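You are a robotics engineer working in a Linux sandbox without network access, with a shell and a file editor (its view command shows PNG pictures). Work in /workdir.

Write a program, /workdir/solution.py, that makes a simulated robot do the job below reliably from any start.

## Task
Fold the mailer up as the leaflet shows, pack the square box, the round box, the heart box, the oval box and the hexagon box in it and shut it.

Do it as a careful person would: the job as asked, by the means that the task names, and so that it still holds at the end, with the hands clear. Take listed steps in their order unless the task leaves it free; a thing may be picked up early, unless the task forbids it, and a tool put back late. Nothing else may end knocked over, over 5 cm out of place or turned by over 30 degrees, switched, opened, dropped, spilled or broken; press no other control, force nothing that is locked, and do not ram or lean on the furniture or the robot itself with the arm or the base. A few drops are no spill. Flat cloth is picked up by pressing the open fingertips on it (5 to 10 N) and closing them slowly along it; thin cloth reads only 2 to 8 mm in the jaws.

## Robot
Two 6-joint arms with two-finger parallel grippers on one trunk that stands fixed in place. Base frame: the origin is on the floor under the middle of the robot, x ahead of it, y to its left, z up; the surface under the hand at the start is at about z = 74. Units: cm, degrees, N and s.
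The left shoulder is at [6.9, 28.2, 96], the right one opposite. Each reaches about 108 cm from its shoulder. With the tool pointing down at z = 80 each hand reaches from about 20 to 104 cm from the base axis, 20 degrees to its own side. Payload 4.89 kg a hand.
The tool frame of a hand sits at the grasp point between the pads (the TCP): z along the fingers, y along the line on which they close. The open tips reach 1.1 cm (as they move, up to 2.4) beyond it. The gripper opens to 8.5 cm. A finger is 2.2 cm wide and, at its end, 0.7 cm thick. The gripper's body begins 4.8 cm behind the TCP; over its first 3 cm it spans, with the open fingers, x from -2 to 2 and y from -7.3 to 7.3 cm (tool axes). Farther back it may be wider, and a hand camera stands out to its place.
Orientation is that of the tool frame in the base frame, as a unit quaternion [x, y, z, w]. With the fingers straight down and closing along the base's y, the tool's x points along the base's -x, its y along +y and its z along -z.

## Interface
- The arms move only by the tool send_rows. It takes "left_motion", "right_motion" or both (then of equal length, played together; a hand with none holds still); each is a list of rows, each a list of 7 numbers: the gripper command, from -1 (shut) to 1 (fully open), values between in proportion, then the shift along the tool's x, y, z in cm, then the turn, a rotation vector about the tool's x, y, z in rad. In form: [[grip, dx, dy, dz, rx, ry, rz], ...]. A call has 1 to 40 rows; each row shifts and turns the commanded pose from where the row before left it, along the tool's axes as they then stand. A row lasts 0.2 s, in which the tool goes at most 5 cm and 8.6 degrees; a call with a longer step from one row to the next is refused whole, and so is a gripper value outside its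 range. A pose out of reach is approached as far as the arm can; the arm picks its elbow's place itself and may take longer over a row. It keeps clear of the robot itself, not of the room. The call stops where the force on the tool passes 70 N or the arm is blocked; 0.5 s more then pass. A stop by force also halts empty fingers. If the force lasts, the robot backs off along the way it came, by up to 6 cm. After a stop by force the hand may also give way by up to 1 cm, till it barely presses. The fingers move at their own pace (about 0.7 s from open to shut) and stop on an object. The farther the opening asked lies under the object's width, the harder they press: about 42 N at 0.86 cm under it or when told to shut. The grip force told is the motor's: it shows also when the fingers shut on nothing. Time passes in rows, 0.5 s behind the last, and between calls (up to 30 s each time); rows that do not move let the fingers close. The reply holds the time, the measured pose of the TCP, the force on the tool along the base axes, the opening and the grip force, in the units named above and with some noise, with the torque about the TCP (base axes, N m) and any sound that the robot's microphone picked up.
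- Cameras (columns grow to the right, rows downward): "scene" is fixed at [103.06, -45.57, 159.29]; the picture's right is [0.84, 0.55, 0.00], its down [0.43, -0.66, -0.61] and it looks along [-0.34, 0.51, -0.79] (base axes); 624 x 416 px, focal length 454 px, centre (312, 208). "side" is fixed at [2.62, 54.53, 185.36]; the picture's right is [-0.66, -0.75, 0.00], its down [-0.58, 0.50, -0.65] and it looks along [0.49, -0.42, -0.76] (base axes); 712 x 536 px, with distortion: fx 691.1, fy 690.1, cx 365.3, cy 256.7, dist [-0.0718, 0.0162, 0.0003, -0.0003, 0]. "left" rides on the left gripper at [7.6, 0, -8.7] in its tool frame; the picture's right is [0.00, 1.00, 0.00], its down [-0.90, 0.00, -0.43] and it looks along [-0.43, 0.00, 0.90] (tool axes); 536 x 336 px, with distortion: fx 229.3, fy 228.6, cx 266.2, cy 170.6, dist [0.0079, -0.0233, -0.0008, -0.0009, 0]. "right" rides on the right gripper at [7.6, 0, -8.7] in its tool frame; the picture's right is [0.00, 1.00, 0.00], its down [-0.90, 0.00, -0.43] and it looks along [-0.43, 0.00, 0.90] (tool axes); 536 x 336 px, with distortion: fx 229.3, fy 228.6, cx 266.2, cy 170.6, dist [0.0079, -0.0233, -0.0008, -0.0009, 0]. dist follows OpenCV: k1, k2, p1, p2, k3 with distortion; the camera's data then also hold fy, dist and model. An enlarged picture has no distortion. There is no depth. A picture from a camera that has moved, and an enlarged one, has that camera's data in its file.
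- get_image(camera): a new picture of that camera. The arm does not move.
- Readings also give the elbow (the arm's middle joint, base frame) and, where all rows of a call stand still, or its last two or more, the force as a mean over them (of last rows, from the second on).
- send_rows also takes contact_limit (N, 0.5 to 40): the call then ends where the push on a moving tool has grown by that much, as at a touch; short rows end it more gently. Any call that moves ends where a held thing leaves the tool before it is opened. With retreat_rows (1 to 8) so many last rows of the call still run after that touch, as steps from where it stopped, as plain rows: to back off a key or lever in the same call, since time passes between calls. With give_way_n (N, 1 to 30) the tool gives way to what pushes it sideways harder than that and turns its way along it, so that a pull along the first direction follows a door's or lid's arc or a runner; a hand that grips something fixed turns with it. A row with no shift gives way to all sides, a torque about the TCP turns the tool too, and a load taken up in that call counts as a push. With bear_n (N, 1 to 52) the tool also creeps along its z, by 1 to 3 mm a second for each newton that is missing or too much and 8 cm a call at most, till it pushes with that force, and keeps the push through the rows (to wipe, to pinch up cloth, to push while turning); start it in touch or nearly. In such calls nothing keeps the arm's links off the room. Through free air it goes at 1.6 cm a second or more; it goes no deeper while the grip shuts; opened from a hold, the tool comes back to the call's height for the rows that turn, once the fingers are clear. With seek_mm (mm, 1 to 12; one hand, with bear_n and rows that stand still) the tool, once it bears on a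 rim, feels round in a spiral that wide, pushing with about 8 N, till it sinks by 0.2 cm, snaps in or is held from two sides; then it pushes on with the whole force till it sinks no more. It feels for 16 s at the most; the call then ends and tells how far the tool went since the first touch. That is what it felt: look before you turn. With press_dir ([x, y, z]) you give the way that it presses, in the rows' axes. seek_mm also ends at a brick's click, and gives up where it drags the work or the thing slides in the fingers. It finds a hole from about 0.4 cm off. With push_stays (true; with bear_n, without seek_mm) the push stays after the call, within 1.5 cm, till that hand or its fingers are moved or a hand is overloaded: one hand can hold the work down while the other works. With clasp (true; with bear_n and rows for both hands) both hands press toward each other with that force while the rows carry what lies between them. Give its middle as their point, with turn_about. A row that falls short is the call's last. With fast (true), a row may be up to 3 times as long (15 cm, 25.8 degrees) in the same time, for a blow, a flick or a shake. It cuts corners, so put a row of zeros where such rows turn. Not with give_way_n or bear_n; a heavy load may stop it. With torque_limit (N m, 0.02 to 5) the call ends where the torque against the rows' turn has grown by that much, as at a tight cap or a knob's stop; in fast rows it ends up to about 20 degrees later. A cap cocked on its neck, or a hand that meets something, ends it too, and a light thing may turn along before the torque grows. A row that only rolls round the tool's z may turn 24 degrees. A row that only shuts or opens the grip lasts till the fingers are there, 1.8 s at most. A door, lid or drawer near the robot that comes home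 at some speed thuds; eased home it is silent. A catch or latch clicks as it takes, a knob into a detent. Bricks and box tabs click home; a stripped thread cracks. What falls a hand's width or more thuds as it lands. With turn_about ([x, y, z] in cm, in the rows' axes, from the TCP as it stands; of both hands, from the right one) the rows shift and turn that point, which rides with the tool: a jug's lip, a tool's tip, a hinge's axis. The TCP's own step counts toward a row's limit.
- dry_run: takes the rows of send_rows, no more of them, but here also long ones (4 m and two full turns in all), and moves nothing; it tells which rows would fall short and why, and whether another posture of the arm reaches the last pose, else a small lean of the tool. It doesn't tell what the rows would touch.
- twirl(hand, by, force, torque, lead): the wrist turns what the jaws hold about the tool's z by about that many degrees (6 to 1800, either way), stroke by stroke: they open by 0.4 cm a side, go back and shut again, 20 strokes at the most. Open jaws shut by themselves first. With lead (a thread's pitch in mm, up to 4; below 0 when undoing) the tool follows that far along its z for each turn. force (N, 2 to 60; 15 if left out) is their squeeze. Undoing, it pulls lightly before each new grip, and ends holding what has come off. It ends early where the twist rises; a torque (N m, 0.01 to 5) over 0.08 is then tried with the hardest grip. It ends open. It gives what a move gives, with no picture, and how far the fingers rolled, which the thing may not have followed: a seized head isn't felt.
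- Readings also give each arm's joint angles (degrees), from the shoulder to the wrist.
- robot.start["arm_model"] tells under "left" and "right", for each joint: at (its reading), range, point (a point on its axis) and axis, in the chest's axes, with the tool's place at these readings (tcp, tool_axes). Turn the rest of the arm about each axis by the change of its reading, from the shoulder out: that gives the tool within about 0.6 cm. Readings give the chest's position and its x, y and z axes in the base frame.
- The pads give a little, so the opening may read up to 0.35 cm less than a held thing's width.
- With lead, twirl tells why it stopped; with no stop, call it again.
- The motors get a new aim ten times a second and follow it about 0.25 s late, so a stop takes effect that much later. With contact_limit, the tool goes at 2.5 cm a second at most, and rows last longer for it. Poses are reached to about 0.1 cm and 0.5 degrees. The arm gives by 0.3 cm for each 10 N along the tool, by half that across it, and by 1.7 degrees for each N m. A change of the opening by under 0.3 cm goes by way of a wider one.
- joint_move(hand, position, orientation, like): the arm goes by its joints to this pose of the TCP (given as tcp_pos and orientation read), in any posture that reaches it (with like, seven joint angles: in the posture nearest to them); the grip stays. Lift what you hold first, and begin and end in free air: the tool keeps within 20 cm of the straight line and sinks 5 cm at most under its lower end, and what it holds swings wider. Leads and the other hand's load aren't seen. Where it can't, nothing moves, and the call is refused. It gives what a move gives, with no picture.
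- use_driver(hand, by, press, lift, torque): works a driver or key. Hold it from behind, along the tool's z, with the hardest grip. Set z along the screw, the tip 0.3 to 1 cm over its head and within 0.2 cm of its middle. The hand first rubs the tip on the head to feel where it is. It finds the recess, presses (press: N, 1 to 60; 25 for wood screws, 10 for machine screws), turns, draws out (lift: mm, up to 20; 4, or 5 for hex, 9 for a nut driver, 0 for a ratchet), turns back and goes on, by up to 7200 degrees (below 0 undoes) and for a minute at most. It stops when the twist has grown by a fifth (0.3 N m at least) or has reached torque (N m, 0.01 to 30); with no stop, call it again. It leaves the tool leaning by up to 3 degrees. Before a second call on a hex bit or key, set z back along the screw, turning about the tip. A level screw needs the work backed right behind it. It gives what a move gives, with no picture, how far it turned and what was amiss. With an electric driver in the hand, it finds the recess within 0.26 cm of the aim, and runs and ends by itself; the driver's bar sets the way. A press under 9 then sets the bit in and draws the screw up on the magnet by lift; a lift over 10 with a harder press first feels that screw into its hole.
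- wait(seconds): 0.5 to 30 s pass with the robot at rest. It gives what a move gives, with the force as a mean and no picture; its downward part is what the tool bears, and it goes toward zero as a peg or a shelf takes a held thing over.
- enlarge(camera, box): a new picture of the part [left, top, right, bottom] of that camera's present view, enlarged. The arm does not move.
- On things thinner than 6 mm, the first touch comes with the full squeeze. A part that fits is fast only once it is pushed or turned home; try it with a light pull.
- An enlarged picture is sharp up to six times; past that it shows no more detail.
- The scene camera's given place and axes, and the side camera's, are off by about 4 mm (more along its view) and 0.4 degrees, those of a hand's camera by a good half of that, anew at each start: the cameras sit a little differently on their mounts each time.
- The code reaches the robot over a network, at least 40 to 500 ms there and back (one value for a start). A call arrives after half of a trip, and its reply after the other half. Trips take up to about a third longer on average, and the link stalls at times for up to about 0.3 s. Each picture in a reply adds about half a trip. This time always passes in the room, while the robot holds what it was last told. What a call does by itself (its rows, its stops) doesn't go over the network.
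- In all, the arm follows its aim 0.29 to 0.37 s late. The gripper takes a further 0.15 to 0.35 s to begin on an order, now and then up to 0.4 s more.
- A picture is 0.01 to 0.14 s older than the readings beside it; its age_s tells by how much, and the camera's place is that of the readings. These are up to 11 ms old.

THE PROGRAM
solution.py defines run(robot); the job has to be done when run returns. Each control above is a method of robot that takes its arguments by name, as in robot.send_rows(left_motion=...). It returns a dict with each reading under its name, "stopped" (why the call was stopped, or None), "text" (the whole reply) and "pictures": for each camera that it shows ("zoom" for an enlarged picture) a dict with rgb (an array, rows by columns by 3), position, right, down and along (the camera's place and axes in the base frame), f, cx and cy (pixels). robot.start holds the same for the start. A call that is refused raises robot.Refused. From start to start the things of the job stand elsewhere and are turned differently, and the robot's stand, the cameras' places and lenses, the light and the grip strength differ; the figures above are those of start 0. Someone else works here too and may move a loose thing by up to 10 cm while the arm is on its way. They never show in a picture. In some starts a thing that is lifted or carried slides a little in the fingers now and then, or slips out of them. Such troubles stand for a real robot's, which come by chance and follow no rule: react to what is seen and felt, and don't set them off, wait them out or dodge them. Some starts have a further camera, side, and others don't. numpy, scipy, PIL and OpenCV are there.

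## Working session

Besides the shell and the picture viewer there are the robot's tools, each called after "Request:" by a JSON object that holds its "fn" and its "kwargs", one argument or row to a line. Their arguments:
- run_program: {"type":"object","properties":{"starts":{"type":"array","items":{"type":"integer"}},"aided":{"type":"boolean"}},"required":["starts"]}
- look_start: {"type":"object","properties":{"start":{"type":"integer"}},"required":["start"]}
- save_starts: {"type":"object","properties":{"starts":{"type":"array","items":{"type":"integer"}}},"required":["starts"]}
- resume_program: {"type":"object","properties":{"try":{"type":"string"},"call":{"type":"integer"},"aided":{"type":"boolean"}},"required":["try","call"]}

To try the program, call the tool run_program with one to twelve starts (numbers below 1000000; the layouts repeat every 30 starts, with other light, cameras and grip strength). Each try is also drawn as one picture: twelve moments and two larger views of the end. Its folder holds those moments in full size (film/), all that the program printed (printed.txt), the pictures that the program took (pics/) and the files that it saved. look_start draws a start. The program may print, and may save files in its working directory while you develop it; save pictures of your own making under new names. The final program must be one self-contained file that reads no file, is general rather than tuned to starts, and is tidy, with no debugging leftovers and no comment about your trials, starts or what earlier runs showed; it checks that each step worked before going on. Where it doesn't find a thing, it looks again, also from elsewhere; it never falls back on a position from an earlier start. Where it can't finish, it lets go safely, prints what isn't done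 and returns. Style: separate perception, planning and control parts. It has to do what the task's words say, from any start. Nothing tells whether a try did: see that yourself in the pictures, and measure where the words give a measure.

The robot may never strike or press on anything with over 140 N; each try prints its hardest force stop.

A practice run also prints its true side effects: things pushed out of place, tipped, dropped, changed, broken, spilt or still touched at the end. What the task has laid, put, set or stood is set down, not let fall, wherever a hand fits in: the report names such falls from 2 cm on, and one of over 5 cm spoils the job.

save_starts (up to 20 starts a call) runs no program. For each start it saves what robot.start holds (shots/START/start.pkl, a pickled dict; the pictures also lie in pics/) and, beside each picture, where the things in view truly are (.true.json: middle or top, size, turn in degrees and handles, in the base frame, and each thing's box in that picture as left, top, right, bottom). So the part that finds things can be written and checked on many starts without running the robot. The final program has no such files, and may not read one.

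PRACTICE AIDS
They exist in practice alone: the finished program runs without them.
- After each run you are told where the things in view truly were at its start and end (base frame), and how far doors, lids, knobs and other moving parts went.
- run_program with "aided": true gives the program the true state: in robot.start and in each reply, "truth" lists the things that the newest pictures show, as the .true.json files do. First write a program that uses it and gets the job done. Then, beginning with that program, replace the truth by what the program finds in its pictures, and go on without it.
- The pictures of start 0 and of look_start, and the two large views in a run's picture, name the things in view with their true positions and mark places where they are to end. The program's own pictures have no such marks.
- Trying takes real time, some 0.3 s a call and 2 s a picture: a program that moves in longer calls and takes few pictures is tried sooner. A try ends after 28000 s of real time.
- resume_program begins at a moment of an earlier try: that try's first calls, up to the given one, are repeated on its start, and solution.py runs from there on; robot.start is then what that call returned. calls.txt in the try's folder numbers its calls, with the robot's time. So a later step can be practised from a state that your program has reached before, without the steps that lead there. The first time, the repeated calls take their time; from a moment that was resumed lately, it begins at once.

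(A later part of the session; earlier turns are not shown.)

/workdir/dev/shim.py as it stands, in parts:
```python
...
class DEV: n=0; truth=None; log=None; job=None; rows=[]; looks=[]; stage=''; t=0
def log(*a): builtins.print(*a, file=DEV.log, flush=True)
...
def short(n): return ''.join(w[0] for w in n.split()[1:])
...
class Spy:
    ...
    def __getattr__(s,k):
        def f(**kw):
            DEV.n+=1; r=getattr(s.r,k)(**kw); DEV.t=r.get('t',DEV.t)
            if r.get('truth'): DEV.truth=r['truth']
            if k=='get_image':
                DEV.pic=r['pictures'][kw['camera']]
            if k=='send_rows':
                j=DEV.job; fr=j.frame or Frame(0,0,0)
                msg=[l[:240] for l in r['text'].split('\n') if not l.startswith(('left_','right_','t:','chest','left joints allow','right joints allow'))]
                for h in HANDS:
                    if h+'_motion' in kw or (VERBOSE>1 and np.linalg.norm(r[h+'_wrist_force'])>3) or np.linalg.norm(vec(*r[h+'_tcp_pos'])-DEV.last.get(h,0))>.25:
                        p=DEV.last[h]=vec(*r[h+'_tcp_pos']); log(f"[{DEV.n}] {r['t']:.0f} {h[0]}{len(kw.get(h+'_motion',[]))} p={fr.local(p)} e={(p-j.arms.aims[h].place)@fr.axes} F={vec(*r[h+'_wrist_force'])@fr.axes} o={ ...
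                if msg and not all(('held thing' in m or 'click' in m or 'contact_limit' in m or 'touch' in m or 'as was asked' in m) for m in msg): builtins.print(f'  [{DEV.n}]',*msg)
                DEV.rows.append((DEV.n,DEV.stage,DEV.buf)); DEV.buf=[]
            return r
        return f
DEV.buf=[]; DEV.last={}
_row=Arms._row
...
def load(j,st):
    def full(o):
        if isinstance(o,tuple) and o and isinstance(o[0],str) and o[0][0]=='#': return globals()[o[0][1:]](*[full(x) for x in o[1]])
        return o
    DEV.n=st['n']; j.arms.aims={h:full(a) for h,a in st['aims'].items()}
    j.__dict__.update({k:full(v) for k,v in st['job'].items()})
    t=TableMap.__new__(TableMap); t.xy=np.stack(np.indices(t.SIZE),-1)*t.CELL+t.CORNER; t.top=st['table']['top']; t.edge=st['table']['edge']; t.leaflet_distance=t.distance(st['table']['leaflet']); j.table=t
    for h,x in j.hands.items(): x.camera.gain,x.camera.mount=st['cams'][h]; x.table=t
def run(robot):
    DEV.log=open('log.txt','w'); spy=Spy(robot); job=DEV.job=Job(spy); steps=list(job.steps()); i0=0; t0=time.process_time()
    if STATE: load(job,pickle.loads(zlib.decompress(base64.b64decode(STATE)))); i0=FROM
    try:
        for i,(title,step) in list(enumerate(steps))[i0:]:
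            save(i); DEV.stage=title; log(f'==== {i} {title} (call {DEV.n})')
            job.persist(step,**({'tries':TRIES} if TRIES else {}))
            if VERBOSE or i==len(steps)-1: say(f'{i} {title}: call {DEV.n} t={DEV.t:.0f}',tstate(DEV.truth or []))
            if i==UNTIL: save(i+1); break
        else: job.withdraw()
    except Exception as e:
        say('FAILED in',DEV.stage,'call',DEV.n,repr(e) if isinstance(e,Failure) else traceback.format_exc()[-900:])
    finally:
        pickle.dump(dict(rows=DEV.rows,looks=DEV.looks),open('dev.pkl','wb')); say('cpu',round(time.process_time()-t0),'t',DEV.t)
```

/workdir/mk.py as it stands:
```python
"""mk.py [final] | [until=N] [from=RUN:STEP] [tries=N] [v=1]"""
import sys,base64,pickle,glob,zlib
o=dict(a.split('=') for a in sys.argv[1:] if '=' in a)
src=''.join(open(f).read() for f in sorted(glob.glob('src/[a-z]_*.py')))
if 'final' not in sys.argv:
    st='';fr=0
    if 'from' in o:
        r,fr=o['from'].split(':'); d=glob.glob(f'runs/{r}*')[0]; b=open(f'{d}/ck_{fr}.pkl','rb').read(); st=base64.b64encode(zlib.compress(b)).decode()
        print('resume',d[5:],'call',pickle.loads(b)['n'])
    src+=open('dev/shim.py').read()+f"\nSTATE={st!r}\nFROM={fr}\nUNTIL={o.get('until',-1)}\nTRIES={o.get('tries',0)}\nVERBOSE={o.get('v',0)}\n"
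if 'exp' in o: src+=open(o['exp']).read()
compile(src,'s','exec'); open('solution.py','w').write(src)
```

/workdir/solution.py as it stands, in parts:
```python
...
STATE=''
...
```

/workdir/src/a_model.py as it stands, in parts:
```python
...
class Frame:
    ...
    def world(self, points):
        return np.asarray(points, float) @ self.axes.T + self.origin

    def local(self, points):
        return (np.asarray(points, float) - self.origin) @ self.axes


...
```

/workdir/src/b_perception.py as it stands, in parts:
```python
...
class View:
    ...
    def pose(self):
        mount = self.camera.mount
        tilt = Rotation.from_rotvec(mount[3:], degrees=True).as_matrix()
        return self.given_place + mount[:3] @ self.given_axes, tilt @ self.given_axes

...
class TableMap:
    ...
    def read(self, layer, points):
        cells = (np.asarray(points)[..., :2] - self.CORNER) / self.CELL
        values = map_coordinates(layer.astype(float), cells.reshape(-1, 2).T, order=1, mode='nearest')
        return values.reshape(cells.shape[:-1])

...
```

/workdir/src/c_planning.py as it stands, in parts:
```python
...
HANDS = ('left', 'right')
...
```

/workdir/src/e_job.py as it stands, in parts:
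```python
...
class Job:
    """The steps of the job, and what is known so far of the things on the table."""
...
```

```bash
cd /workdir; f(){ sed -n "/^\[$2\]/,/^\[$3\]/p" runs/050_start$1/log.txt | cut -c1-210; echo; }; f 0 166 186; f 3 155 171; f 5 149 173
```

```text
[166] 411 r6 p=[-4.49 -7.43  6.24] e=[ 0.01 -0.25  0.02] F=[-0.02 -3.3   6.1 ] o=3.22
[167] 413 r6 p=[-4.48 -6.58  5.9 ] e=[ 0.02 -0.18  0.23] F=[-1.9   0.31 11.3 ] o=3.35
[168] 415 r6 p=[-4.48 -5.76  4.9 ] e=[ 0.02 -0.01  0.27] F=[-0.29  1.9  10.1 ] o=3.57
[169] 416 r1 p=[-4.47 -5.86  5.08] e=[0.03 0.24 0.45] F=[-1.49  1.11  4.6 ] o=3.36 stopped in row 1 (right hand): the held thing left the tool; the commanded pose is now the measured one
[170] 418 r1 p=[-4.41 -5.96  5.02] e=[ 0.06 -0.09 -0.06] F=[ 0.6 -0.7  4.3] o=2.44
[171] 420 r7 p=[-4.95 -5.99  3.51] e=[-0.04  0.11 -0.04] F=[0.81 2.3  2.9 ] o=2.58
[172] 421 r1 p=[-4.94 -6.5   3.36] e=[-0.02  0.05 -0.12] F=[-0.29  2.2   1.4 ] o=2.58
[173] 422 r1 p=[-4.92 -6.66  3.32] e=[ 0.   -0.11 -0.16] F=[-0.82 -3.29  2.9 ] o=0.91
[174] 424 r3 p=[-4.96 -6.88  3.32] e=[-0.04 -0.01 -0.16] F=[0.72 3.   1.7 ] o=0.91
[175] 427 l10 p=[ 6.11 -6.71  7.98] e=[ 0.11 -0.13 -0.11] F=[ 0.3 -0.7  0.1] o=0.0
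[176] 429 l7 p=[ 6.09 -6.97  6.24] e=[ 0.09 -0.39  0.65] F=[-0.46 -9.2  14.1 ] o=0.0
[177] 430 l3 p=[ 6.09 -7.08  6.02] e=[ 0.09 -0.5   0.93] F=[ -0.16 -10.    17.9 ] o=0.0
[178] 432 l3 p=[ 6.11 -7.18  5.78] e=[ 0.11 -0.6   1.19] F=[  0.21 -13.8   23.5 ] o=0.0
[179] 433 l0 p=[ 6.12 -6.91  5.08] e=[ 0.12 -0.33  0.49] F=[ 0.86 -6.71 12.4 ] o=0.0
[179] 433 r3 p=[-4.96 -6.61  3.3 ] e=[-0.04  0.26 -0.18] F=[-1.18  3.91  0.3 ] o=1.05
[180] 436 l0 p=[ 6.07 -6.67  4.36] e=[ 0.07 -0.09 -0.23] F=[-0.52 -2.6   0.9 ] o=0.0
[180] 436 r3 p=[-4.99 -6.78  3.27] e=[-0.07  0.09 -0.21] F=[0.51 2.   0.2 ] o=1.33
[181] 438 r3 p=[-5.02 -6.78  3.36] e=[-0.1   0.09 -0.12] F=[-0.7 -0.2  0.1] o=2.26
[182] 441 l7 p=[ 6.15 -3.5  12.4 ] e=[ 0.15  0.03 -0.19] F=[ 0.3  0.6 -0.2] o=0.0
[183] 442 r1 p=[-5.01 -6.79  3.37] e=[-0.09  0.08 -0.11] F=[-1.2   0.11  1.3 ] o=2.28
[184] 443 r3 p=[-5.   -6.96 12.44] e=[-0.08 -0.09 -0.04] F=[0.  0.3 0.2] o=2.28
  !! [184] the tabs have not clicked home; trying again
[185] 444 l1 p=[ 6.22 -3.45 13.  ] e=[0.08 0.06 0.  ] F=[-0.1 -0.5 -0.2] o=0.0
[186] 445 r1 p=[-4.9  -6.89 12.91] e=[ 0.09  0.06 -0.09] F=[ 0.9  -0.71  0.3 ] o=2.28

[155] 418 r13 p=[ 0.02 -9.59  8.46] e=[ 0.02 -0.31 -0.24] F=[-1.5 -2.1  2.2] o=0.0
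[156] 424 r24 p=[-0.01 -6.17  7.49] e=[-0.01 -0.26 -0.03] F=[-0.1 -0.5  6. ] o=0.0
[157] 427 r12 p=[ -0.05 -18.31  12.03] e=[-0.05 -0.16 -0.4 ] F=[ 0.3 -0.4 -0.3] o=0.0
[158] 431 r16 p=[ -4.58 -14.95   6.75] e=[-0.08 -0.43 -0.23] F=[-0.8  1.   0.4] o=3.22
[159] 434 r9 p=[ -4.5  -10.86   6.71] e=[-0.   -0.34 -0.27] F=[-1.3 -1.5 -0.2] o=3.22
[160] 436 r7 p=[-4.48 -8.5   6.19] e=[ 0.02 -0.48 -0.29] F=[-0.  -3.2  2.5] o=3.22
[161] 438 r6 p=[-4.46 -7.65  6.11] e=[ 0.04 -0.47 -0.11] F=[-1.9 -3.7  6.5] o=3.28
[162] 441 r6 p=[-4.47 -6.71  5.72] e=[ 0.03 -0.3   0.05] F=[ 1.4 -0.1  8.1] o=3.4
[163] 443 r6 p=[-4.45 -5.74  4.73] e=[0.05 0.01 0.1 ] F=[-0.5  6.8  8.2] o=3.65
[164] 444 r1 p=[-4.47 -6.13  4.8 ] e=[ 0.03 -0.03  0.17] F=[-1.4  7.2 10.3] o=3.58
[165] 446 r1 p=[-4.46 -6.26  4.51] e=[ 0.04 -0.16 -0.12] F=[0.1 2.2 4.2] o=2.58
[166] 447 r5 p=[-4.95 -6.22  3.57] e=[-0.03 -0.12  0.02] F=[0.7 4.4 7.4] o=2.67
[167] 449 r1 p=[-4.92 -6.38  3.53] e=[0.   0.17 0.05] F=[1.71 9.6  9.  ] o=2.76
[168] 450 r1 p=[-4.94 -6.39  3.63] e=[-0.02  0.16  0.15] F=[-0.39  9.7  11.2 ] o=2.01
[169] 452 r3 p=[-4.93 -6.61  3.65] e=[-0.01  0.27  0.17] F=[-1.19 13.6  10.5 ] o=1.74
  !! [169] the front wall is not rolled over; trying again
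[170] 454 l7 p=[-0.05  3.64 11.68] e=[-0.17  0.2  -1.32] F=[-0.2  0.3  1.2] o=0.0
[170] 454 r0 p=[-4.82 -7.    3.63] e=[ 0.1  -0.13  0.15] F=[-0.6  1.9 12.3] o=1.58
  !! [170] the left hand fell short of its aim; trying again
[171] 455 l1 p=[ 0.01  3.59 13.09] e=[ 0.06 -0.05  0.09] F=[-0.2 -1.1 -0.3] o=0.0

[149] 379 r7 p=[-4.38 -8.29  6.22] e=[ 0.12 -0.27 -0.26] F=[-0.33 -4.1   2.7 ] o=3.27
[150] 381 r6 p=[-4.39 -7.42  6.16] e=[ 0.11 -0.24 -0.06] F=[-1.33 -2.99  6.5 ] o=3.26
[151] 383 r6 p=[-4.38 -6.54  5.61] e=[ 0.12 -0.13 -0.06] F=[-2.49  1.02  7.5 ] o=3.31
[152] 386 r6 p=[-4.27 -5.8   4.59] e=[ 0.23 -0.05 -0.04] F=[-0.48  2.9   7.9 ] o=3.4
[153] 387 r1 p=[-4.27 -5.86  4.72] e=[0.23 0.24 0.09] F=[-0.57  3.    6.  ] o=3.28 stopped in row 1 (right hand): the held thing left the tool; the commanded pose is now the measured one
[154] 390 r1 p=[-4.22 -5.84  4.73] e=[0.05 0.02 0.01] F=[0.6  0.39 3.4 ] o=2.58 stopped in row 1 (right hand): the held thing left the tool; the commanded pose is now the measured one
[155] 392 r6 p=[-4.89 -6.    3.68] e=[0.02 0.1  0.13] F=[0.02 2.   4.3 ] o=2.58
[156] 393 r1 p=[-4.95 -6.51  3.59] e=[-0.03  0.04  0.11] F=[0.31 1.4  4.3 ] o=2.58
[157] 394 r1 p=[-4.89 -6.63  3.63] e=[ 0.03 -0.08  0.15] F=[ 0.58 -2.6   4.7 ] o=1.79
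[158] 396 r3 p=[-4.98 -6.87  3.61] e=[-0.06  0.    0.13] F=[0.81 1.59 2.4 ] o=0.94
[159] 399 l10 p=[ 6.11 -6.63  8.06] e=[ 0.11 -0.05 -0.03] F=[ 0.89 -0.81  0.1 ] o=0.01
[160] 401 l7 p=[ 6.08 -6.58  6.98] e=[ 0.08 -0.    1.39] F=[-3.2  -0.47 23.6 ] o=0.01
[161] 402 l3 p=[ 6.09 -6.77  6.73] e=[ 0.09 -0.19  1.64] F=[-2.74 -4.98 29.6 ] o=0.01
[162] 404 l3 p=[ 6.09 -6.77  6.72] e=[ 0.09 -0.19  2.13] F=[-3.94 -4.57 37.  ] o=0.01
[163] 405 r3 p=[-4.99 -6.91  3.6 ] e=[-0.07 -0.04  0.12] F=[0.52 2.4  1.  ] o=0.94
[164] 407 r3 p=[-4.99 -6.88  3.51] e=[-0.07 -0.01  0.03] F=[0.4 0.3 0. ] o=1.08
[165] 409 r3 p=[-5.03 -6.91  3.53] e=[-0.11 -0.04  0.05] F=[-0.4  0.3  0. ] o=2.18
[166] 411 l7 p=[ 6.05 -3.61 12.64] e=[ 0.05 -0.08  0.05] F=[-0.2 -0.4 -0.1] o=0.01
[167] 413 r1 p=[-4.96 -6.91  3.46] e=[-0.04 -0.04 -0.02] F=[ 0.3  0.3 -0.4] o=2.18
[168] 415 r3 p=[-5.1  -6.96 12.49] e=[-0.18 -0.09  0.01] F=[ 0.3  0.2 -0.7] o=2.18
  !! [168] the tabs have not clicked home; trying again
[169] 416 l1 p=[ 6.1  -3.53 12.97] e=[ 0.04  0.09 -0.03] F=[0.11 0.7  0.1 ] o=0.01
[170] 417 r1 p=[-5.09 -6.95 13.07] e=[0.   0.   0.07] F=[ 0.51  0.7  -0.7 ] o=2.18
[171] 420 l15 p=[-0.03 21.26 21.41] e=[-0.03  0.26  0.02] F=[0.7  0.49 0.4 ] o=8.53
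[171] 420 r15 p=[ 0.15 -5.06 21.26] e=[ 0.15 -0.06 -0.13] F=[-0.  -0.2 -0.1] o=8.5
   FIT [172, 173] q=0.45 [68.28 -8.22  0.86] d=[-0.07  0.17  0.38] {} | fw=89 iw=100 l=0 lf=0 lfe=90 ls=91 rfe=90 rs=90 wt=79 dM=[ 0.02 -0.08] 0.1
[174] 426 r15 p=[ -6.57 -33.6   25.99] e=[ 0.06 -0.05 -0.01] F=[0.3 0.1 0. ] o=8.5
[175] 430 l15 p=[ 1.85 36.54 39.91] e=[-0.11  0.16 -0.09] F=[-0.2  0.   0.2] o=8.53
[177] 433 l9 p=[ 1.5  12.56 39.98] e=[-0.26  0.18 -0.02] F=[-0.4  0.1  0.7] o=8.53
[179] 437 l15 p=[-6.02 50.57 25.5 ] e=[-0.1   0.12 -0.5 ] F=[-0.3  0.1  1. ] o=8.53
[180] 439 r9 p=[  1.79 -19.59  40.01] e=[0.3  0.03 0.01] F=[ 0.01  0.9  -0.3 ] o=8.5
[182] 442 r9 p=[ 1.6   4.49 40.  ] e=[-0.09  0.11  0.  ] F=[-0.49  0.6  -1.  ] o=8.5
[184] 446 l15 p=[-6.02 50.59 25.5 ] e=[-0.1   0.14 -0.5 ] F=[-0.2 -0.2 -0.1] o=8.53
[184] 446 r15 p=[ -6.72 -33.54  25.8 ] e=[-0.1   0.01 -0.2 ] F=[-0.8  -0.09 -0.4 ] o=8.5
   FIT [176, 178, 181, 183] q=0.52 [68.08 -8.33  0.36] d=[-0.73 -0.34 -2.64] {} | bw=0 fw=89 iw=100 l=0 lbe=82 lf=0 lfe=90 llw=0 ls=91 rbe=79 rfe=90 rs=90 wt=79 dM=[0.22 0.03] 0.6
   BOX 178 square box 0.76 [ 66.18 -36.27  36.77] [-0.02  0.23] 6 0
   BOX 181 square box 0.85 [ 66.15 -36.47  35.39] [-0.05  0.03] 4 0
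   BOX 183 square box 0.84 [ 66.05 -36.72  32.6 ] [-0.15 -0.22] 2 0
   BOX 176 round box 0.77 [92.19 17.01  2.64] [-0.01 -0.09] 1 0
   BOX 178 round box 0.77 [92.2  17.    1.97] [ 0.  -0.1] 1 0
   BOX 181 round box 0.77 [92.12 16.74 -4.19] [-0.08 -0.36] 1 0
   BOX 176 heart box 0.86 [ 88.79 -28.85  66.74] [-0.41  0.75] 46 0
   BOX 178 heart box 0.85 [ 88.92 -28.9   67.37] [-0.28  0.7 ] 46 0
   BOX 181 heart box 0.88 [ 88.82 -28.86  66.58] [-0.38  0.74] 46 0
   BOX 183 heart box 0.88 [ 88.81 -28.89  68.94] [-0.39  0.71] 48 0
   BOX 176 oval box 0.94 [83.81 35.51 91.85] [ 0.01 -0.09] 2 0
   BOX 178 oval box 0.92 [83.83 35.51 90.69] [ 0.03 -0.09] 1 0
   BOX 183 oval box 0.91 [83.75 35.49 89.85] [-0.05 -0.11] 180 0
   BOX 178 hexagon box 0.72 [ 77.45 -31.98   2.4 ] [0.05 0.02] 8 0
   BOX 181 hexagon box 0.69 [ 77.41 -32.09  -3.38] [ 0.01 -0.09] 3 0
   BOX 183 hexagon box 0.72 [ 77.37 -32.07  -8.44] [-0.03 -0.07] 58 0
[185] 455 l15 p=[ 0.07 21.09 21.18] e=[ 0.07  0.09 -0.21] F=[-0.4  0.1  0.3] o=8.53
[185] 455 r15 p=[ 0.18 -5.06 21.23] e=[ 0.18 -0.06 -0.16] F=[-0.2 -0.2  0.8] o=8.5
   FIT [186, 187] q=0.51 [68.43 -8.26  1.24] d=[0.34 0.07 0.88] {} | fw=89 iw=100 l=0 lf=0 lfe=90 ls=91 rfe=90 rs=90 wt=79 dM=[-0.13 -0.04] -0.2
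[188] 461 r15 p=[ -6.24 -33.71  25.88] e=[ 0.06 -0.08 -0.12] F=[-0.6  0.  -0.2] o=8.5
[189] 464 l15 p=[12.11 46.45 31.93] e=[-0.1   0.2  -0.07] F=[ 0.1 -0.2 -0.2] o=8.53
[191] 468 l9 p=[12.14 22.41 31.88] e=[ 0.08  0.16 -0.12] F=[ 0.3 -0.2 -1.5] o=8.53
[193] 471 l13 p=[-5.69 50.44 25.81] e=[ 0.08  0.08 -0.19] F=[-0.2  0.   0.7] o=8.53
[194] 474 r9 p=[ 11.87 -29.86  31.74] e=[ 0.14 -0.11 -0.26] F=[ 0.2 -0.7  0.3] o=8.5
[196] 477 r9 p=[12.05 -5.78 31.81] e=[ 0.17 -0.03 -0.19] F=[-0.3 -0.2  0.5] o=8.5
[198] 480 l13 p=[-5.68 50.42 25.81] e=[ 0.09  0.06 -0.19] F=[-0.1  0.6  0.5] o=8.53
[198] 480 r13 p=[ -6.18 -33.7   25.9 ] e=[ 0.12 -0.07 -0.1 ] F=[-0.  -0.3 -0.4] o=8.5
   FIT [190, 192, 195, 197] q=0.58 [67.97 -8.26 -0.01] d=[-0.11  0.07 -0.37] {} | bw=0 fw=89 iw=100 l=0 lf=0 lfe=90 llw=0 ls=91 rbe=79 rfe=90 rlw=0 rs=90 wt=79 dM=[ 0.33 -0.04] 1.0
   BOX 195 square box 0.64 [ 66.68 -36.7   -0.15] [ 0.48 -0.2 ] 59 0
   BOX 197 square box 0.63 [ 66.56 -36.46  14.18] [0.36 0.04] 73 0
   BOX 190 round box 0.81 [92.25 17.05  4.  ] [ 0.05 -0.05] 0 0
   BOX 192 round box 0.82 [92.22 17.03  0.22] [ 0.02 -0.07] 0 0
   BOX 197 round box 0.82 [92.18 16.99 -3.46] [-0.02 -0.11] 1 0
   BOX 192 heart box 0.87 [ 88.9  -28.87  65.06] [-0.3   0.73] 44 0
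   BOX 195 heart box 0.95 [ 88.89 -28.79  68.05] [-0.31  0.81] 47 0
   BOX 197 heart box 0.90 [ 88.86 -28.83  67.45] [-0.34  0.77] 46 0
   BOX 190 oval box 0.96 [83.87 35.5  88.02] [ 0.07 -0.1 ] 178 0
   BOX 192 oval box 0.94 [83.78 35.5  90.1 ] [-0.02 -0.1 ] 0 0
   BOX 195 hexagon box 0.78 [ 77.4  -32.03  -6.  ] [ 0.   -0.03] 60 0
   BOX 197 hexagon box 0.75 [ 77.38 -32.04  -4.11] [-0.02 -0.04] 2 0
[199] 488 l15 p=[-0.08 21.15 21.22] e=[-0.08  0.15 -0.17] F=[-1.1  0.9 -0.9] o=8.53
[199] 488 r15 p=[ 0.18 -5.03 21.29] e=[ 0.18 -0.03 -0.1 ] F=[-0.7 -0.4  0.1] o=8.5
   FIT [200, 201] q=0.52 [68.45 -8.24  1.32] d=[0.48 0.02 1.33] {} | fw=89 iw=100 l=0 lf=0 lfe=90 ls=91 rfe=90 rs=90 wt=79 dM=[-0.15 -0.06] -0.3
[202] 494 r15 p=[ -5.92 -33.73  25.94] e=[ 0.05  0.01 -0.06] F=[-0.5 -0.6  0.5] o=8.5
[203] 498 l15 p=[-7.89 26.4  44.96] e=[ 0.09  0.14 -0.04] F=[-0.2 -0.2 -0.4] o=8.53
[205] 501 l9 p=[-7.99  2.38 44.89] e=[-0.02  0.12 -0.11] F=[-0.9 -0.  -0.1] o=8.53
[207] 505 l17 p=[-6.14 50.48 25.81] e=[-0.16  0.22 -0.19] F=[-0.6  0.1  0.2] o=8.53
[208] 508 r11 p=[-7.74 -9.76 45.15] e=[ 0.23 -0.02  0.15] F=[ 0.2  0.6 -0.6] o=8.5
[210] 511 r9 p=[-7.7  14.15 44.81] e=[ 0.28 -0.11 -0.19] F=[ 0.6  0.  -0.5] o=8.5
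[212] 516 l17 p=[-6.11 50.42 25.84] e=[-0.13  0.16 -0.16] F=[-0.2  0.6  0.7] o=8.53
[212] 516 r17 p=[ -6.02 -33.87  25.94] e=[-0.05 -0.13 -0.06] F=[ 0.6 -0.3 -0.2] o=8.5
   FIT [204, 206, 209, 211] q=0.70 [68.06 -6.2   0.45] d=[-0.75  1.79 -2.55] {} | fw=89 iw=100 l=0 lbe=82 lf=0 lfe=90 llw=0 ls=91 rfe=90 rlw=0 rs=90 wt=79 dM=[ 0.24 -2.1 ] 0.5
   BOX 204 square box 0.75 [ 66.1  -36.22  41.11] [-0.1   0.28] 10 0
   BOX 206 square box 0.80 [ 66.05 -36.36  35.5 ] [-0.15  0.14] 4 0
   BOX 209 square box 0.83 [ 66.29 -36.74  22.7 ] [ 0.09 -0.24] 82 0
   BOX 211 square box 0.82 [ 66.14 -36.86  34.61] [-0.06 -0.36] 4 0
   BOX 204 round box 0.74 [92.27 17.01 -5.92] [ 0.07 -0.09] 0 0
   BOX 211 round box 0.74 [92.09 16.91 -0.1 ] [-0.11 -0.19] 1 0
   BOX 204 heart box 0.84 [ 88.83 -28.81  66.8 ] [-0.37  0.79] 46 0
   BOX 209 heart box 0.83 [ 88.75 -28.89  69.73] [-0.45  0.71] 49 0
   BOX 211 heart box 0.53 [ 89.05 -29.74 333.48] [-0.15 -0.14] 312 0
   BOX 204 oval box 0.87 [83.8  35.52 92.1 ] [ 0.   -0.08] 2 0
   BOX 206 oval box 0.85 [83.81 35.65 95.47] [0.01 0.05] 5 0
   BOX 209 oval box 0.87 [83.68 35.29 88.29] [-0.12 -0.31] 178 0
   BOX 211 oval box 0.86 [83.69 35.52 85.99] [-0.11 -0.08] 176 0
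   BOX 204 hexagon box 0.65 [ 77.37 -31.89  39.36] [-0.03  0.11] 45 0
   BOX 206 hexagon box 0.67 [ 77.41 -31.95 -10.55] [0.01 0.05] 55 0
   BOX 209 hexagon box 0.68 [ 77.37 -32.14  -4.82] [-0.03 -0.14] 1 0
   BOX 211 hexagon box 0.68 [ 77.36 -32.2   -7.03] [-0.04 -0.2 ] 59 0
[213] 525 l15 p=[-0.1  21.15 21.27] e=[-0.1   0.15 -0.12] F=[0.01 0.9  0.  ] o=8.53
[213] 525 r15 p=[ 0.06 -5.16 21.41] e=[ 0.06 -0.16  0.02] F=[-0.41 -1.2   0.  ] o=8.5
   FIT [214, 215] q=0.36 [68.46 -6.1   1.51] d=[0.4  0.11 1.06] {} | fw=89 iw=100 l=0 lf=0 lfe=90 ls=91 rfe=90 rs=90 wt=79 dM=[-0.16 -2.2 ] -0.5
FAILED in fold the front wall over call 215 Failure('the mailer is not to be seen')
cpu 39 t 524.9
```

```bash
cd /workdir; grep -c heard runs/050_*/log.txt; grep -h heard runs/050_*/log.txt | cut -c1-160; python3 - <<'E'
def sub(f,a,b,n=1):
    s=open(f).read(); assert s.count(a)>=1,(f,a); open(f,'w').write(s.replace(a,b,n))
S='dev/shim.py'
sub(S,"                DEV.rows.append(","                if DEV.watch: watch()\n                DEV.rows.append(")
sub(S,"DEV.buf=[]; DEV.last={}",'''DEV.buf=[]; DEV.last={}; DEV.watch=None
def watch():
    r=DEV.job.arms.robot.r; T={}
    for cam in ('scene','side','left','right'):
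        if cam not in DEV.cams: continue
        T.update({t['name']:t for t in r.get_image(camera=cam).get('truth') or []}); DEV.n+=1
        got={short(k):t for k,t in T.items() if 'now' in t}
        if all(w in got for w in DEV.watch): break
    m=T.get('mailer'); fr=DEV.job.frame
    log('        W',' '.join(f"{w}={got[w]['now']:.0f}" for w in DEV.watch if w in got),*([fr.local(m['centre']),round((m['yaw']-fr.pose[2]+90)%180-90,1)] if m else []))
def zoom(p,half=8,cam='scene'):
    c=DEV.cams[cam]; q=(DEV.job.frame.world(p)-c['position'])@np.array([c['right'],c['down'],c['along']]).T; u,v,h=q[0]/q[2]*c['f']+c['cx'],q[1]/q[2]*c['f']+c['cy'],half/q[2]*c['f']
    DEV.job.arms.robot.enlarge(camera=cam,box=[int(u-h),int(v-h*.7),int(u+h),int(v+h*.7)])''')
sub(S,"    if STATE: load(","    DEV.cams=robot.start.get('pictures') or {}\n    if 'scene' not in DEV.cams and 'EXP' in globals(): DEV.cams=dict.fromkeys(HANDS)|robot.get_image(camera='scene')['pictures']; DEV.n+=1\n    if STATE: load(")
E
cat > dev/x2.py <<'E'
EXP=1
_ci=Job.crease_inner_wall
def ci(s): DEV.watch=['fw','wt','iw']; _ci(s)
Job.crease_inner_wall=ci
E
python3 mk.py from=050_start0:4 until=4 tries=1 exp=dev/x2.py
```

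```text
runs/050_start0/log.txt:0
runs/050_start13/log.txt:1
runs/050_start3/log.txt:0
runs/050_start5/log.txt:0
[153] 375 l3 p=[-4.77 -7.09  3.54] e=[ 0.15 -0.21  0.06] F=[ 1.1   0.21 -2.2 ] o=0.95 heard: click, click
resume 050_start0 call 126
```

Request:
{"fn": "resume_program", "kwargs": {
  "try": "050_start0",
  "call": 126,
  "aided": true
}}

```text
start 0: the program ran to its end; ended at 453 s after 124 calls; force stops 0; side effects: mailer front is still touched; mailer inner is still touched; picture: runs/051_start0/film.png
truly, at the start (base frame, cm): mailer middle [78.9, -3.2, 74.1], turned 31.0 degrees; square box middle [95.1, -18.7, 75.5], turned -179.0 degrees; mailer inside top [78.8, -3.1, 74.3], turned 31.0 degrees; round box middle [73.8, 33.0, 75.5], turned -81.0 degrees; heart box middle [64.2, -23.0, 75.3], turned -85.0 degrees; oval box middle [67.6, 43.4, 75.4], turned 8.0 degrees; hexagon box middle [75.0, -30.2, 75.5], turned 77.0 degrees; mailer lid flap middle [65.6, 19.3, 74.1], turned to 0.0 degrees (shut 90.0, open 0.0); mailer left front ear middle [74.0, -17.0, 74.1], turned to -0.0 degrees (shut 90.0, open 0.0); mailer lid middle [69.8, 12.2, 74.1], turned to -0.0 degrees (shut 90.0, open 0.0); mailer right lid wing middle [78.5, 17.6, 74.1], turned to 0.0 degrees (shut 90.0, open 0.0); mailer left lid wing middle [60.8, 7.2, 74.1], turned to 0.0 degrees (shut 90.0, open 0.0); mailer left side middle [69.2, -8.9, 74.1], turned to 0.0 degrees (shut 90.0, open 0.0); mailer inner wall middle [86.0, -15.3, 74.1], turned to 0.0 degrees (shut 90.0, open 0.0); mailer wall top middle [84.8, -13.2, 74.1], turned to -0.0 degrees (shut 90.0, open 0.0); mailer front wall middle [83.6, -11.2, 74.1], turned to -0.0 degrees (shut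 90.0, open 0.0)
truly, at the end (base frame, cm): mailer middle [69.0, -8.6, 80.5], turned 2.0 degrees; square box middle [95.1, -18.7, 75.5], turned -179.0 degrees; mailer inside top [69.0, -8.4, 80.6], turned 2.0 degrees; round box middle [73.8, 33.0, 75.5], turned -81.0 degrees; heart box middle [64.6, -33.5, 75.3], turned -91.0 degrees; oval box middle [67.6, 43.4, 75.4], turned 8.0 degrees; hexagon box middle [75.0, -30.2, 75.5], turned 77.0 degrees; mailer right front ear middle [76.4, -14.6, 82.7], turned to 89.3 degrees (shut 90.0, open 0.0); mailer wall top middle [70.2, -14.6, 86.1], turned to 45.1 degrees (shut 90.0, open 0.0); mailer inner wall middle [69.9, -13.8, 84.4], turned to 108.8 degrees (shut 90.0, open 0.0); mailer front wall middle [69.9, -15.2, 83.9], turned to 88.1 degrees (shut 90.0, open 0.0); mailer right side middle [78.4, -7.9, 80.8], turned to 87.4 degrees (shut 90.0, open 0.0); mailer left front ear middle [58.7, -18.2, 84.4], turned to 0.4 degrees (shut 90.0, open 0.0); mailer left side middle [58.0, -9.0, 82.5], turned to 0.5 degrees (shut 90.0, open 0.0); mailer right back ear middle [75.6, -1.0, 79.8], turned to 82.3 degrees (shut 90.0, open 0.0); mailer back wall middle [68.3, 0.4, 78.6], turned to 1.3 degrees (shut 90.0, open 0.0)
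truly, parts that move: mailer lid flap turns from 90 (shut) to 0 (open) degrees: 0 at the start, 0 to 0.1 on the way, 0.1 at the end; mailer left front ear turns from 90 (shut) to 0 (open) degrees: -0 at the start, -0.1 to 0.5 on the way, 0.4 at the end; mailer lid turns from 90 (shut) to 0 (open) degrees: -0 at the start, -0.4 to -0 on the way, -0 at the end; mailer right lid wing turns from 90 (shut) to 0 (open) degrees: 0 at the start, 0 to 0.1 on the way, 0.1 at the end; mailer left lid wing turns from 90 (shut) to 0 (open) degrees: 0 at the start, 0 to 0.1 on the way, 0 at the end; mailer left side turns from 90 (shut) to 0 (open) degrees: 0 at the start, 0 to 0.6 on the way, 0.5 at the end; mailer inner wall turns from 90 (shut) to 0 (open) degrees: 0 at the start, -0.2 to 123.1 on the way, 108.8 at the end; mailer wall top turns from 90 (shut) to 0 (open) degrees: -0 at the start, -0.1 to 57.7 on the way, 45.1 at the end
  !! [249] the tabs have not clicked home; trying again
FAILED in fold the front wall over call 249 Failure(Hitch('the tabs have not clicked home'))
cpu 2 t 452.5
```

```bash
cd /workdir; grep -v "BOX\| [lr]0 " runs/051_start0/log.txt | cut -c1-130 | paste - - | sed 's/\t */ /' | tail -58 | cut -c1-175
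```

```text
==== 4 fold the front wall over (call 126) [127] 316 r4 p=[  0.14 -12.02  21.25] e=[ 0.14 -0.02 -0.14] F=[ 0.1 -0.  -0.1] o=8.48
        W fw=0 wt=-0 iw=0 [0.32 0.23 0.2 ] 0.6 [129] 319 l10 p=[ 0.58 -7.54  8.4 ] e=[ 0.58  0.29 -0.19] F=[-0.51 -1.1  -0.9 ] o=0.0
        W fw=0 wt=-0 iw=0 [0.32 0.23 0.2 ] 0.6 [131] 322 l10 p=[ 0.55 -7.68  3.79] e=[ 0.55  0.15 -0.1 ] F=[0.5 0.6 0.1] o=0.0
        W fw=0 wt=-0 iw=0 [0.32 0.23 0.2 ] 0.6 [133] 324 l5 p=[ 0.69 -7.66  2.83] e=[0.69 0.17 0.74] F=[-4.    0.72 15.3 ] o=0.0
        W fw=0 wt=-0 iw=0 [0.32 0.13 0.2 ] 0.6 [135] 326 l3 p=[ 0.67 -7.64  2.81] e=[0.75 0.18 1.47] F=[-3.39  1.02 28.5 ] o=0.0
        W fw=0 wt=0 iw=0 [0.32 0.13 0.2 ] 0.6 [137] 327 l3 p=[ 0.67 -7.64  2.8 ] e=[0.82 0.16 1.81] F=[-5.59  2.23 35.2 ] o=0.0
        W fw=0 wt=0 iw=0 [0.32 0.13 0.2 ] 0.6 [139] 329 l3 p=[ 0.66 -7.63  2.8 ] e=[0.92 0.12 1.95] F=[-1.79  1.01 37.2 ] o=0.0
        W fw=0 wt=0 iw=0 [0.32 0.13 0.2 ] 0.6 FIT [141] q=0.76 [69.52 -7.77  0.7 ] d=[0.34 0.07 0.35] {} | bw=0 fw=0 iw=0 lfe=0 ls=1 rbe=83 rfe=76 rs=83 wt=0 dM=[-0.02  0.07
[142] 333 r7 p=[ -0.08 -17.82   7.2 ] e=[-0.08 -0.06 -0.15] F=[-0.59  0.61 -0.1 ] o=0.01 W fw=0 wt=0 iw=0 [-0.02  0.07  0.2 ] 0.3
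[144] 335 r8 p=[ -0.1  -17.97   3.25] e=[-0.1  -0.21 -0.1 ] F=[1.2  0.29 0.1 ] o=0.01 W fw=0 wt=0 iw=0 [-0.02  0.07  0.2 ] 0.3
[146] 337 r5 p=[ -0.05 -17.94   2.42] e=[-0.05 -0.18  0.27] F=[-2.4  -0.37  9.2 ] o=0.01 W fw=0 wt=0 iw=0 [-0.02  0.07  0.2 ] 0.3
[148] 339 r5 p=[  0.03 -17.2    2.41] e=[ 0.03 -0.44  0.26] F=[ 0.55 -4.31  7.3 ] o=0.01 W fw=0 wt=0 iw=0 [-0.02  0.07  0.2 ] 0.3
[150] 341 r4 p=[  0.04 -16.92   2.42] e=[ 0.04 -0.55  0.16] F=[-1.79 -7.18  4.6 ] o=0.01 W fw=0 wt=0 iw=-0 [-0.02  0.07  0.2 ] 0.3
[152] 343 r3 p=[  0.04 -16.89   2.42] e=[ 0.04 -0.84  0.14] F=[ -3.02 -17.96   4.9 ] o=0.01 W fw=0 wt=0 iw=-0 [-0.02  0.07  0.2 ] 0.3
[154] 346 r9 p=[  0.04 -15.34   5.64] e=[ 0.04 -0.76  0.37] F=[ -2.38 -14.87  12.6 ] o=0.01 W fw=0 wt=11 iw=42 [-0.02  0.17  0.2 ] 0.3
[156] 348 r4 p=[ -0.09 -17.79   2.42] e=[-0.09 -0.23 -0.13] F=[ 0.3 -0.3 -0.3] o=0.01 W fw=0 wt=1 iw=17 [-0.02  0.17  0.2 ] 0.3
[158] 353 r22 p=[ -0.02 -14.6    4.38] e=[-0.02 -0.32 -0.22] F=[ 1.06 -3.51 -2.6 ] o=0.01 W fw=0 wt=24 iw=48 [-0.02  0.17  0.2 ] 0.3
[160] 356 r9 p=[ -0.05 -17.91  11.21] e=[-0.05 -0.23 -0.18] F=[0.5  0.19 0.1 ] o=0.01 W fw=0 wt=10 iw=24 [-0.02  0.17  0.2 ] 0.3
[162] 358 l8 p=[0.57 3.7  8.4 ] e=[ 0.57  0.19 -0.23] F=[ 0.5   0.39 -0.2 ] o=0.0 W fw=0 wt=10 iw=24 [-0.12  0.17  0.2 ] 0.3
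[164] 361 l10 p=[0.47 3.62 3.77] e=[ 0.47  0.11 -0.16] F=[ 0.21  1.2  -0.6 ] o=0.0 W fw=0 wt=10 iw=24 [-0.12  0.17  0.2 ] 0.3
[166] 363 l5 p=[0.49 3.61 2.89] e=[0.49 0.1  0.56] F=[-4.17  2.15 16.5 ] o=0.0 W fw=0 wt=10 iw=24 [-0.12  0.17  0.1 ] 0.3
[168] 365 l3 p=[0.49 3.62 2.88] e=[0.58 0.06 0.96] F=[-5.26  2.96 22.5 ] o=0.0 W fw=0 wt=10 iw=24 [-0.12  0.17  0.1 ] 0.3
[170] 366 l3 p=[0.48 3.63 2.87] e=[0.67 0.02 1.18] F=[-2.01 -0.48 26.9 ] o=0.0 W fw=0 wt=10 iw=24 [-0.12  0.17  0.1 ] 0.3
[172] 370 r15 p=[-12.28  -1.79   5.11] e=[-0.18 -0.25 -0.13] F=[-0.2  0.4  0.5] o=0.01 W fw=0 [-0.12  0.17  0.1 ] 0.3
[176] 374 r8 p=[-10.17  -1.73   5.06] e=[-0.07 -0.18 -0.18] F=[-0.9  -0.19  0.1 ] o=0.01 W fw=0 [-0.12  0.17  0.1 ] 0.3
[180] 376 r1 p=[-12.22  -1.84   5.11] e=[-0.12 -0.3  -0.13] F=[-0.59  0.61  0.5 ] o=0.01 W fw=0 [-0.12  0.17  0.1 ] 0.3
[184] 380 r12 p=[11.84 -1.74  5.14] e=[-0.26 -0.19 -0.1 ] F=[-0.5  -0.39  0.5 ] o=0.01 W fw=0 wt=10 [-0.12  0.17  0.1 ] 0.3
[188] 383 r8 p=[10.16 -1.76  5.05] e=[ 0.06 -0.21 -0.19] F=[8.41 1.1  0.  ] o=0.01 W fw=-0 wt=10 [-0.12  0.17  0.1 ] 0.3
[192] 385 r1 p=[11.99 -1.74  5.06] e=[-0.11 -0.2  -0.18] F=[-0.7  -0.09  0.5 ] o=0.01 W fw=-0 wt=10 [-0.12  0.17  0.1 ] 0.3
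[196] 390 r16 p=[ -0.25 -17.97   3.19] e=[-0.25 -0.27 -0.2 ] F=[-0.3  0.3  0.3] o=0.01 W fw=-0 wt=10 iw=24 [-0.12  0.17  0.1 ] 0.3
[198] 393 r11 p=[ -0.13 -15.03   5.53] e=[-0.13 -0.22 -0.13] F=[ 0.89 -1.21 -1.7 ] o=0.01 W fw=13 wt=16 iw=34 [-0.12  0.17  0.1 ] 0.3
[200] 396 r13 p=[-0.03 -9.45  8.65] e=[-0.03 -0.17 -0.05] F=[-0.62 -1.79  2.3 ] o=0.01 W fw=64 wt=19 iw=40 [-0.12  0.17  0.1 ] 0.3
[202] 402 r24 p=[-0.04 -6.    7.72] e=[-0.04 -0.09  0.2 ] F=[-0.78  1.41  6.7 ] o=0.01 W fw=86 wt=25 iw=56 [-0.12  0.17  0.1 ] 0.3
[204] 406 r12 p=[ -0.21 -18.41  12.27] e=[-0.21 -0.26 -0.16] F=[0.01 1.   0.3 ] o=0.01 W fw=46 wt=12 iw=30 [-0.12  0.17  0.1 ] 0.3
[206] 410 r16 p=[ -4.63 -14.67   6.89] e=[-0.13 -0.15 -0.09] F=[-0.11 -0.7   0.6 ] o=3.21 W fw=46 wt=12 iw=30 [-0.12  0.17  0.1 ] 0.3
[208] 412 r9 p=[ -4.47 -10.7    6.83] e=[ 0.03 -0.18 -0.15] F=[-0.71 -1.09  1.  ] o=3.21 W fw=70 wt=14 iw=34 [-0.12  0.17  0.1 ] 0.3
[210] 415 r7 p=[-4.59 -8.37  6.43] e=[-0.09 -0.35 -0.05] F=[ 1.38 -1.42  2.6 ] o=3.21 W fw=89 wt=16 iw=39 [-0.12  0.17  0.1 ] 0.3
[212] 417 r6 p=[-4.6  -7.49  6.34] e=[-0.1  -0.31  0.12] F=[-0.1 -0.2  6.4] o=3.24 W fw=92 wt=25 iw=53 [-0.12  0.17  0.1 ] 0.3
[214] 419 r6 p=[-4.58 -6.5   6.33] e=[-0.08 -0.09  0.66] F=[-5.49  0.87 17.6 ] o=3.37 W fw=93 wt=36 iw=60 [-0.12  0.17  0.1 ] 0.3
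[216] 422 r6 p=[-4.56 -5.81  4.92] e=[-0.06 -0.06  0.29] F=[-1.76  3.32 10.6 ] o=3.58 W fw=89 wt=35 iw=109 [-0.12  0.17  0.1 ] 0.3
[218] 424 r1 p=[-4.54 -5.85  5.03] e=[-0.04  0.25  0.4 ] F=[-1.19  0.51  5.6 ] o=3.41 stopped in row 1 (right hand): the held thin W fw=89 wt=33 iw=110 [-0.02  0.17  0.1 ] 0.3
[220] 426 r1 p=[-4.55 -5.99  5.13] e=[-0.01 -0.14  0.1 ] F=[-3.13 -2.56  7.4 ] o=3.0 W fw=90 wt=37 iw=117 [-0.02  0.17  0.1 ] 0.3
[222] 427 r6 p=[-4.63 -6.02  4.77] e=[0.29 0.08 1.22] F=[-0.4 -0.2 -0.6] o=2.5 stopped in row 3 (right hand): the held thing left  W fw=88 wt=29 iw=115 [-0.02  0.07  0.3 ] 0.3
[224] 428 r2 p=[-4.76 -6.47  3.73] e=[0.16 0.08 0.25] F=[0.62 1.29 2.3 ] o=2.48 W fw=90 wt=31 iw=122 [-0.02 -0.23  0.1 ] 1.3
[226] 431 r1 p=[-4.83 -6.51  3.61] e=[0.09 0.04 0.13] F=[-0.01 -0.7   2.2 ] o=0.94 W fw=91 wt=56 iw=123 [0.08 0.27 0.2 ] 0.3
[228] 432 r3 p=[-4.82 -6.69  3.62] e=[0.1  0.18 0.14] F=[-0.27  2.5   3.4 ] o=0.94 W fw=91 wt=57 iw=122 [0.08 0.17 0.2 ] 0.3
[230] 436 l10 p=[ 5.95 -6.37  8.09] e=[-0.05  0.21  0.  ] F=[ 0.4 -0.3 -0.4] o=0.0 W fw=91 wt=57 iw=122 [0.08 0.07 0.2 ] 0.3
[232] 438 l7 p=[ 6.01 -6.89  6.28] e=[ 0.01 -0.31  0.69] F=[-1.09 -6.99 12.  ] o=0.0 W fw=91 wt=58 iw=122 [0.08 0.17 0.1 ] 0.3
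[234] 440 l3 p=[ 6.02 -6.98  6.07] e=[ 0.02 -0.4   0.98] F=[ -0.63 -10.19  17.5 ] o=0.0 W fw=91 wt=58 iw=122 [0.08 0.17 0.1 ] 0.3
[236] 441 l3 p=[ 6.05 -7.09  5.8 ] e=[ 0.05 -0.51  1.21] F=[  0.64 -12.91  21.  ] o=0.0 W fw=91 wt=58 iw=122 [-0.02  0.27  0.1 ] 1.3
[238] 443 r3 p=[-4.84 -6.57  3.6 ] e=[0.08 0.3  0.12] F=[1.56 4.68 0.2 ] o=0.94 W fw=91 wt=58 iw=122 [-0.12  0.47  0.1 ] 2.3
[240] 445 r3 p=[-4.86 -6.53  3.59] e=[0.06 0.34 0.11] F=[-2.08  1.93 -0.2 ] o=1.25 W fw=91 wt=56 iw=120 [-0.71  0.78  0.1 ] 6.3
[242] 447 r3 p=[-4.81 -6.6   3.65] e=[0.11 0.27 0.17] F=[0.51 0.89 1.1 ] o=2.22 W fw=89 wt=48 iw=114 [-1.11  0.58  0.1 ] 10.3
[244] 450 l7 p=[ 5.9  -3.48 12.49] e=[-0.1   0.05 -0.1 ] F=[ 1.01  0.59 -0.2 ] o=0.0 W fw=89 wt=48 iw=114 [-1.11  0.58  0.1 ] 10.3
[246] 451 r1 p=[-4.82 -6.62  3.63] e=[0.1  0.25 0.15] F=[-0.81 -0.99  0.1 ] o=2.24 W fw=89 wt=48 iw=114 [-1.11  0.58  0.1 ] 10.3
[248] 452 r3 p=[-4.82 -6.76 12.57] e=[0.1  0.11 0.09] F=[-0.4  0.3 -0.8] o=2.24 W fw=88 wt=45 iw=109 [-0.53 -0.83  6.5 ] 1.3
  !! [249] the tabs have not clicked home; trying again FAILED in fold the front wall over call 249 Failure(Hitch('the tabs have not clicked home'))
cpu 2 t 452.5 
```

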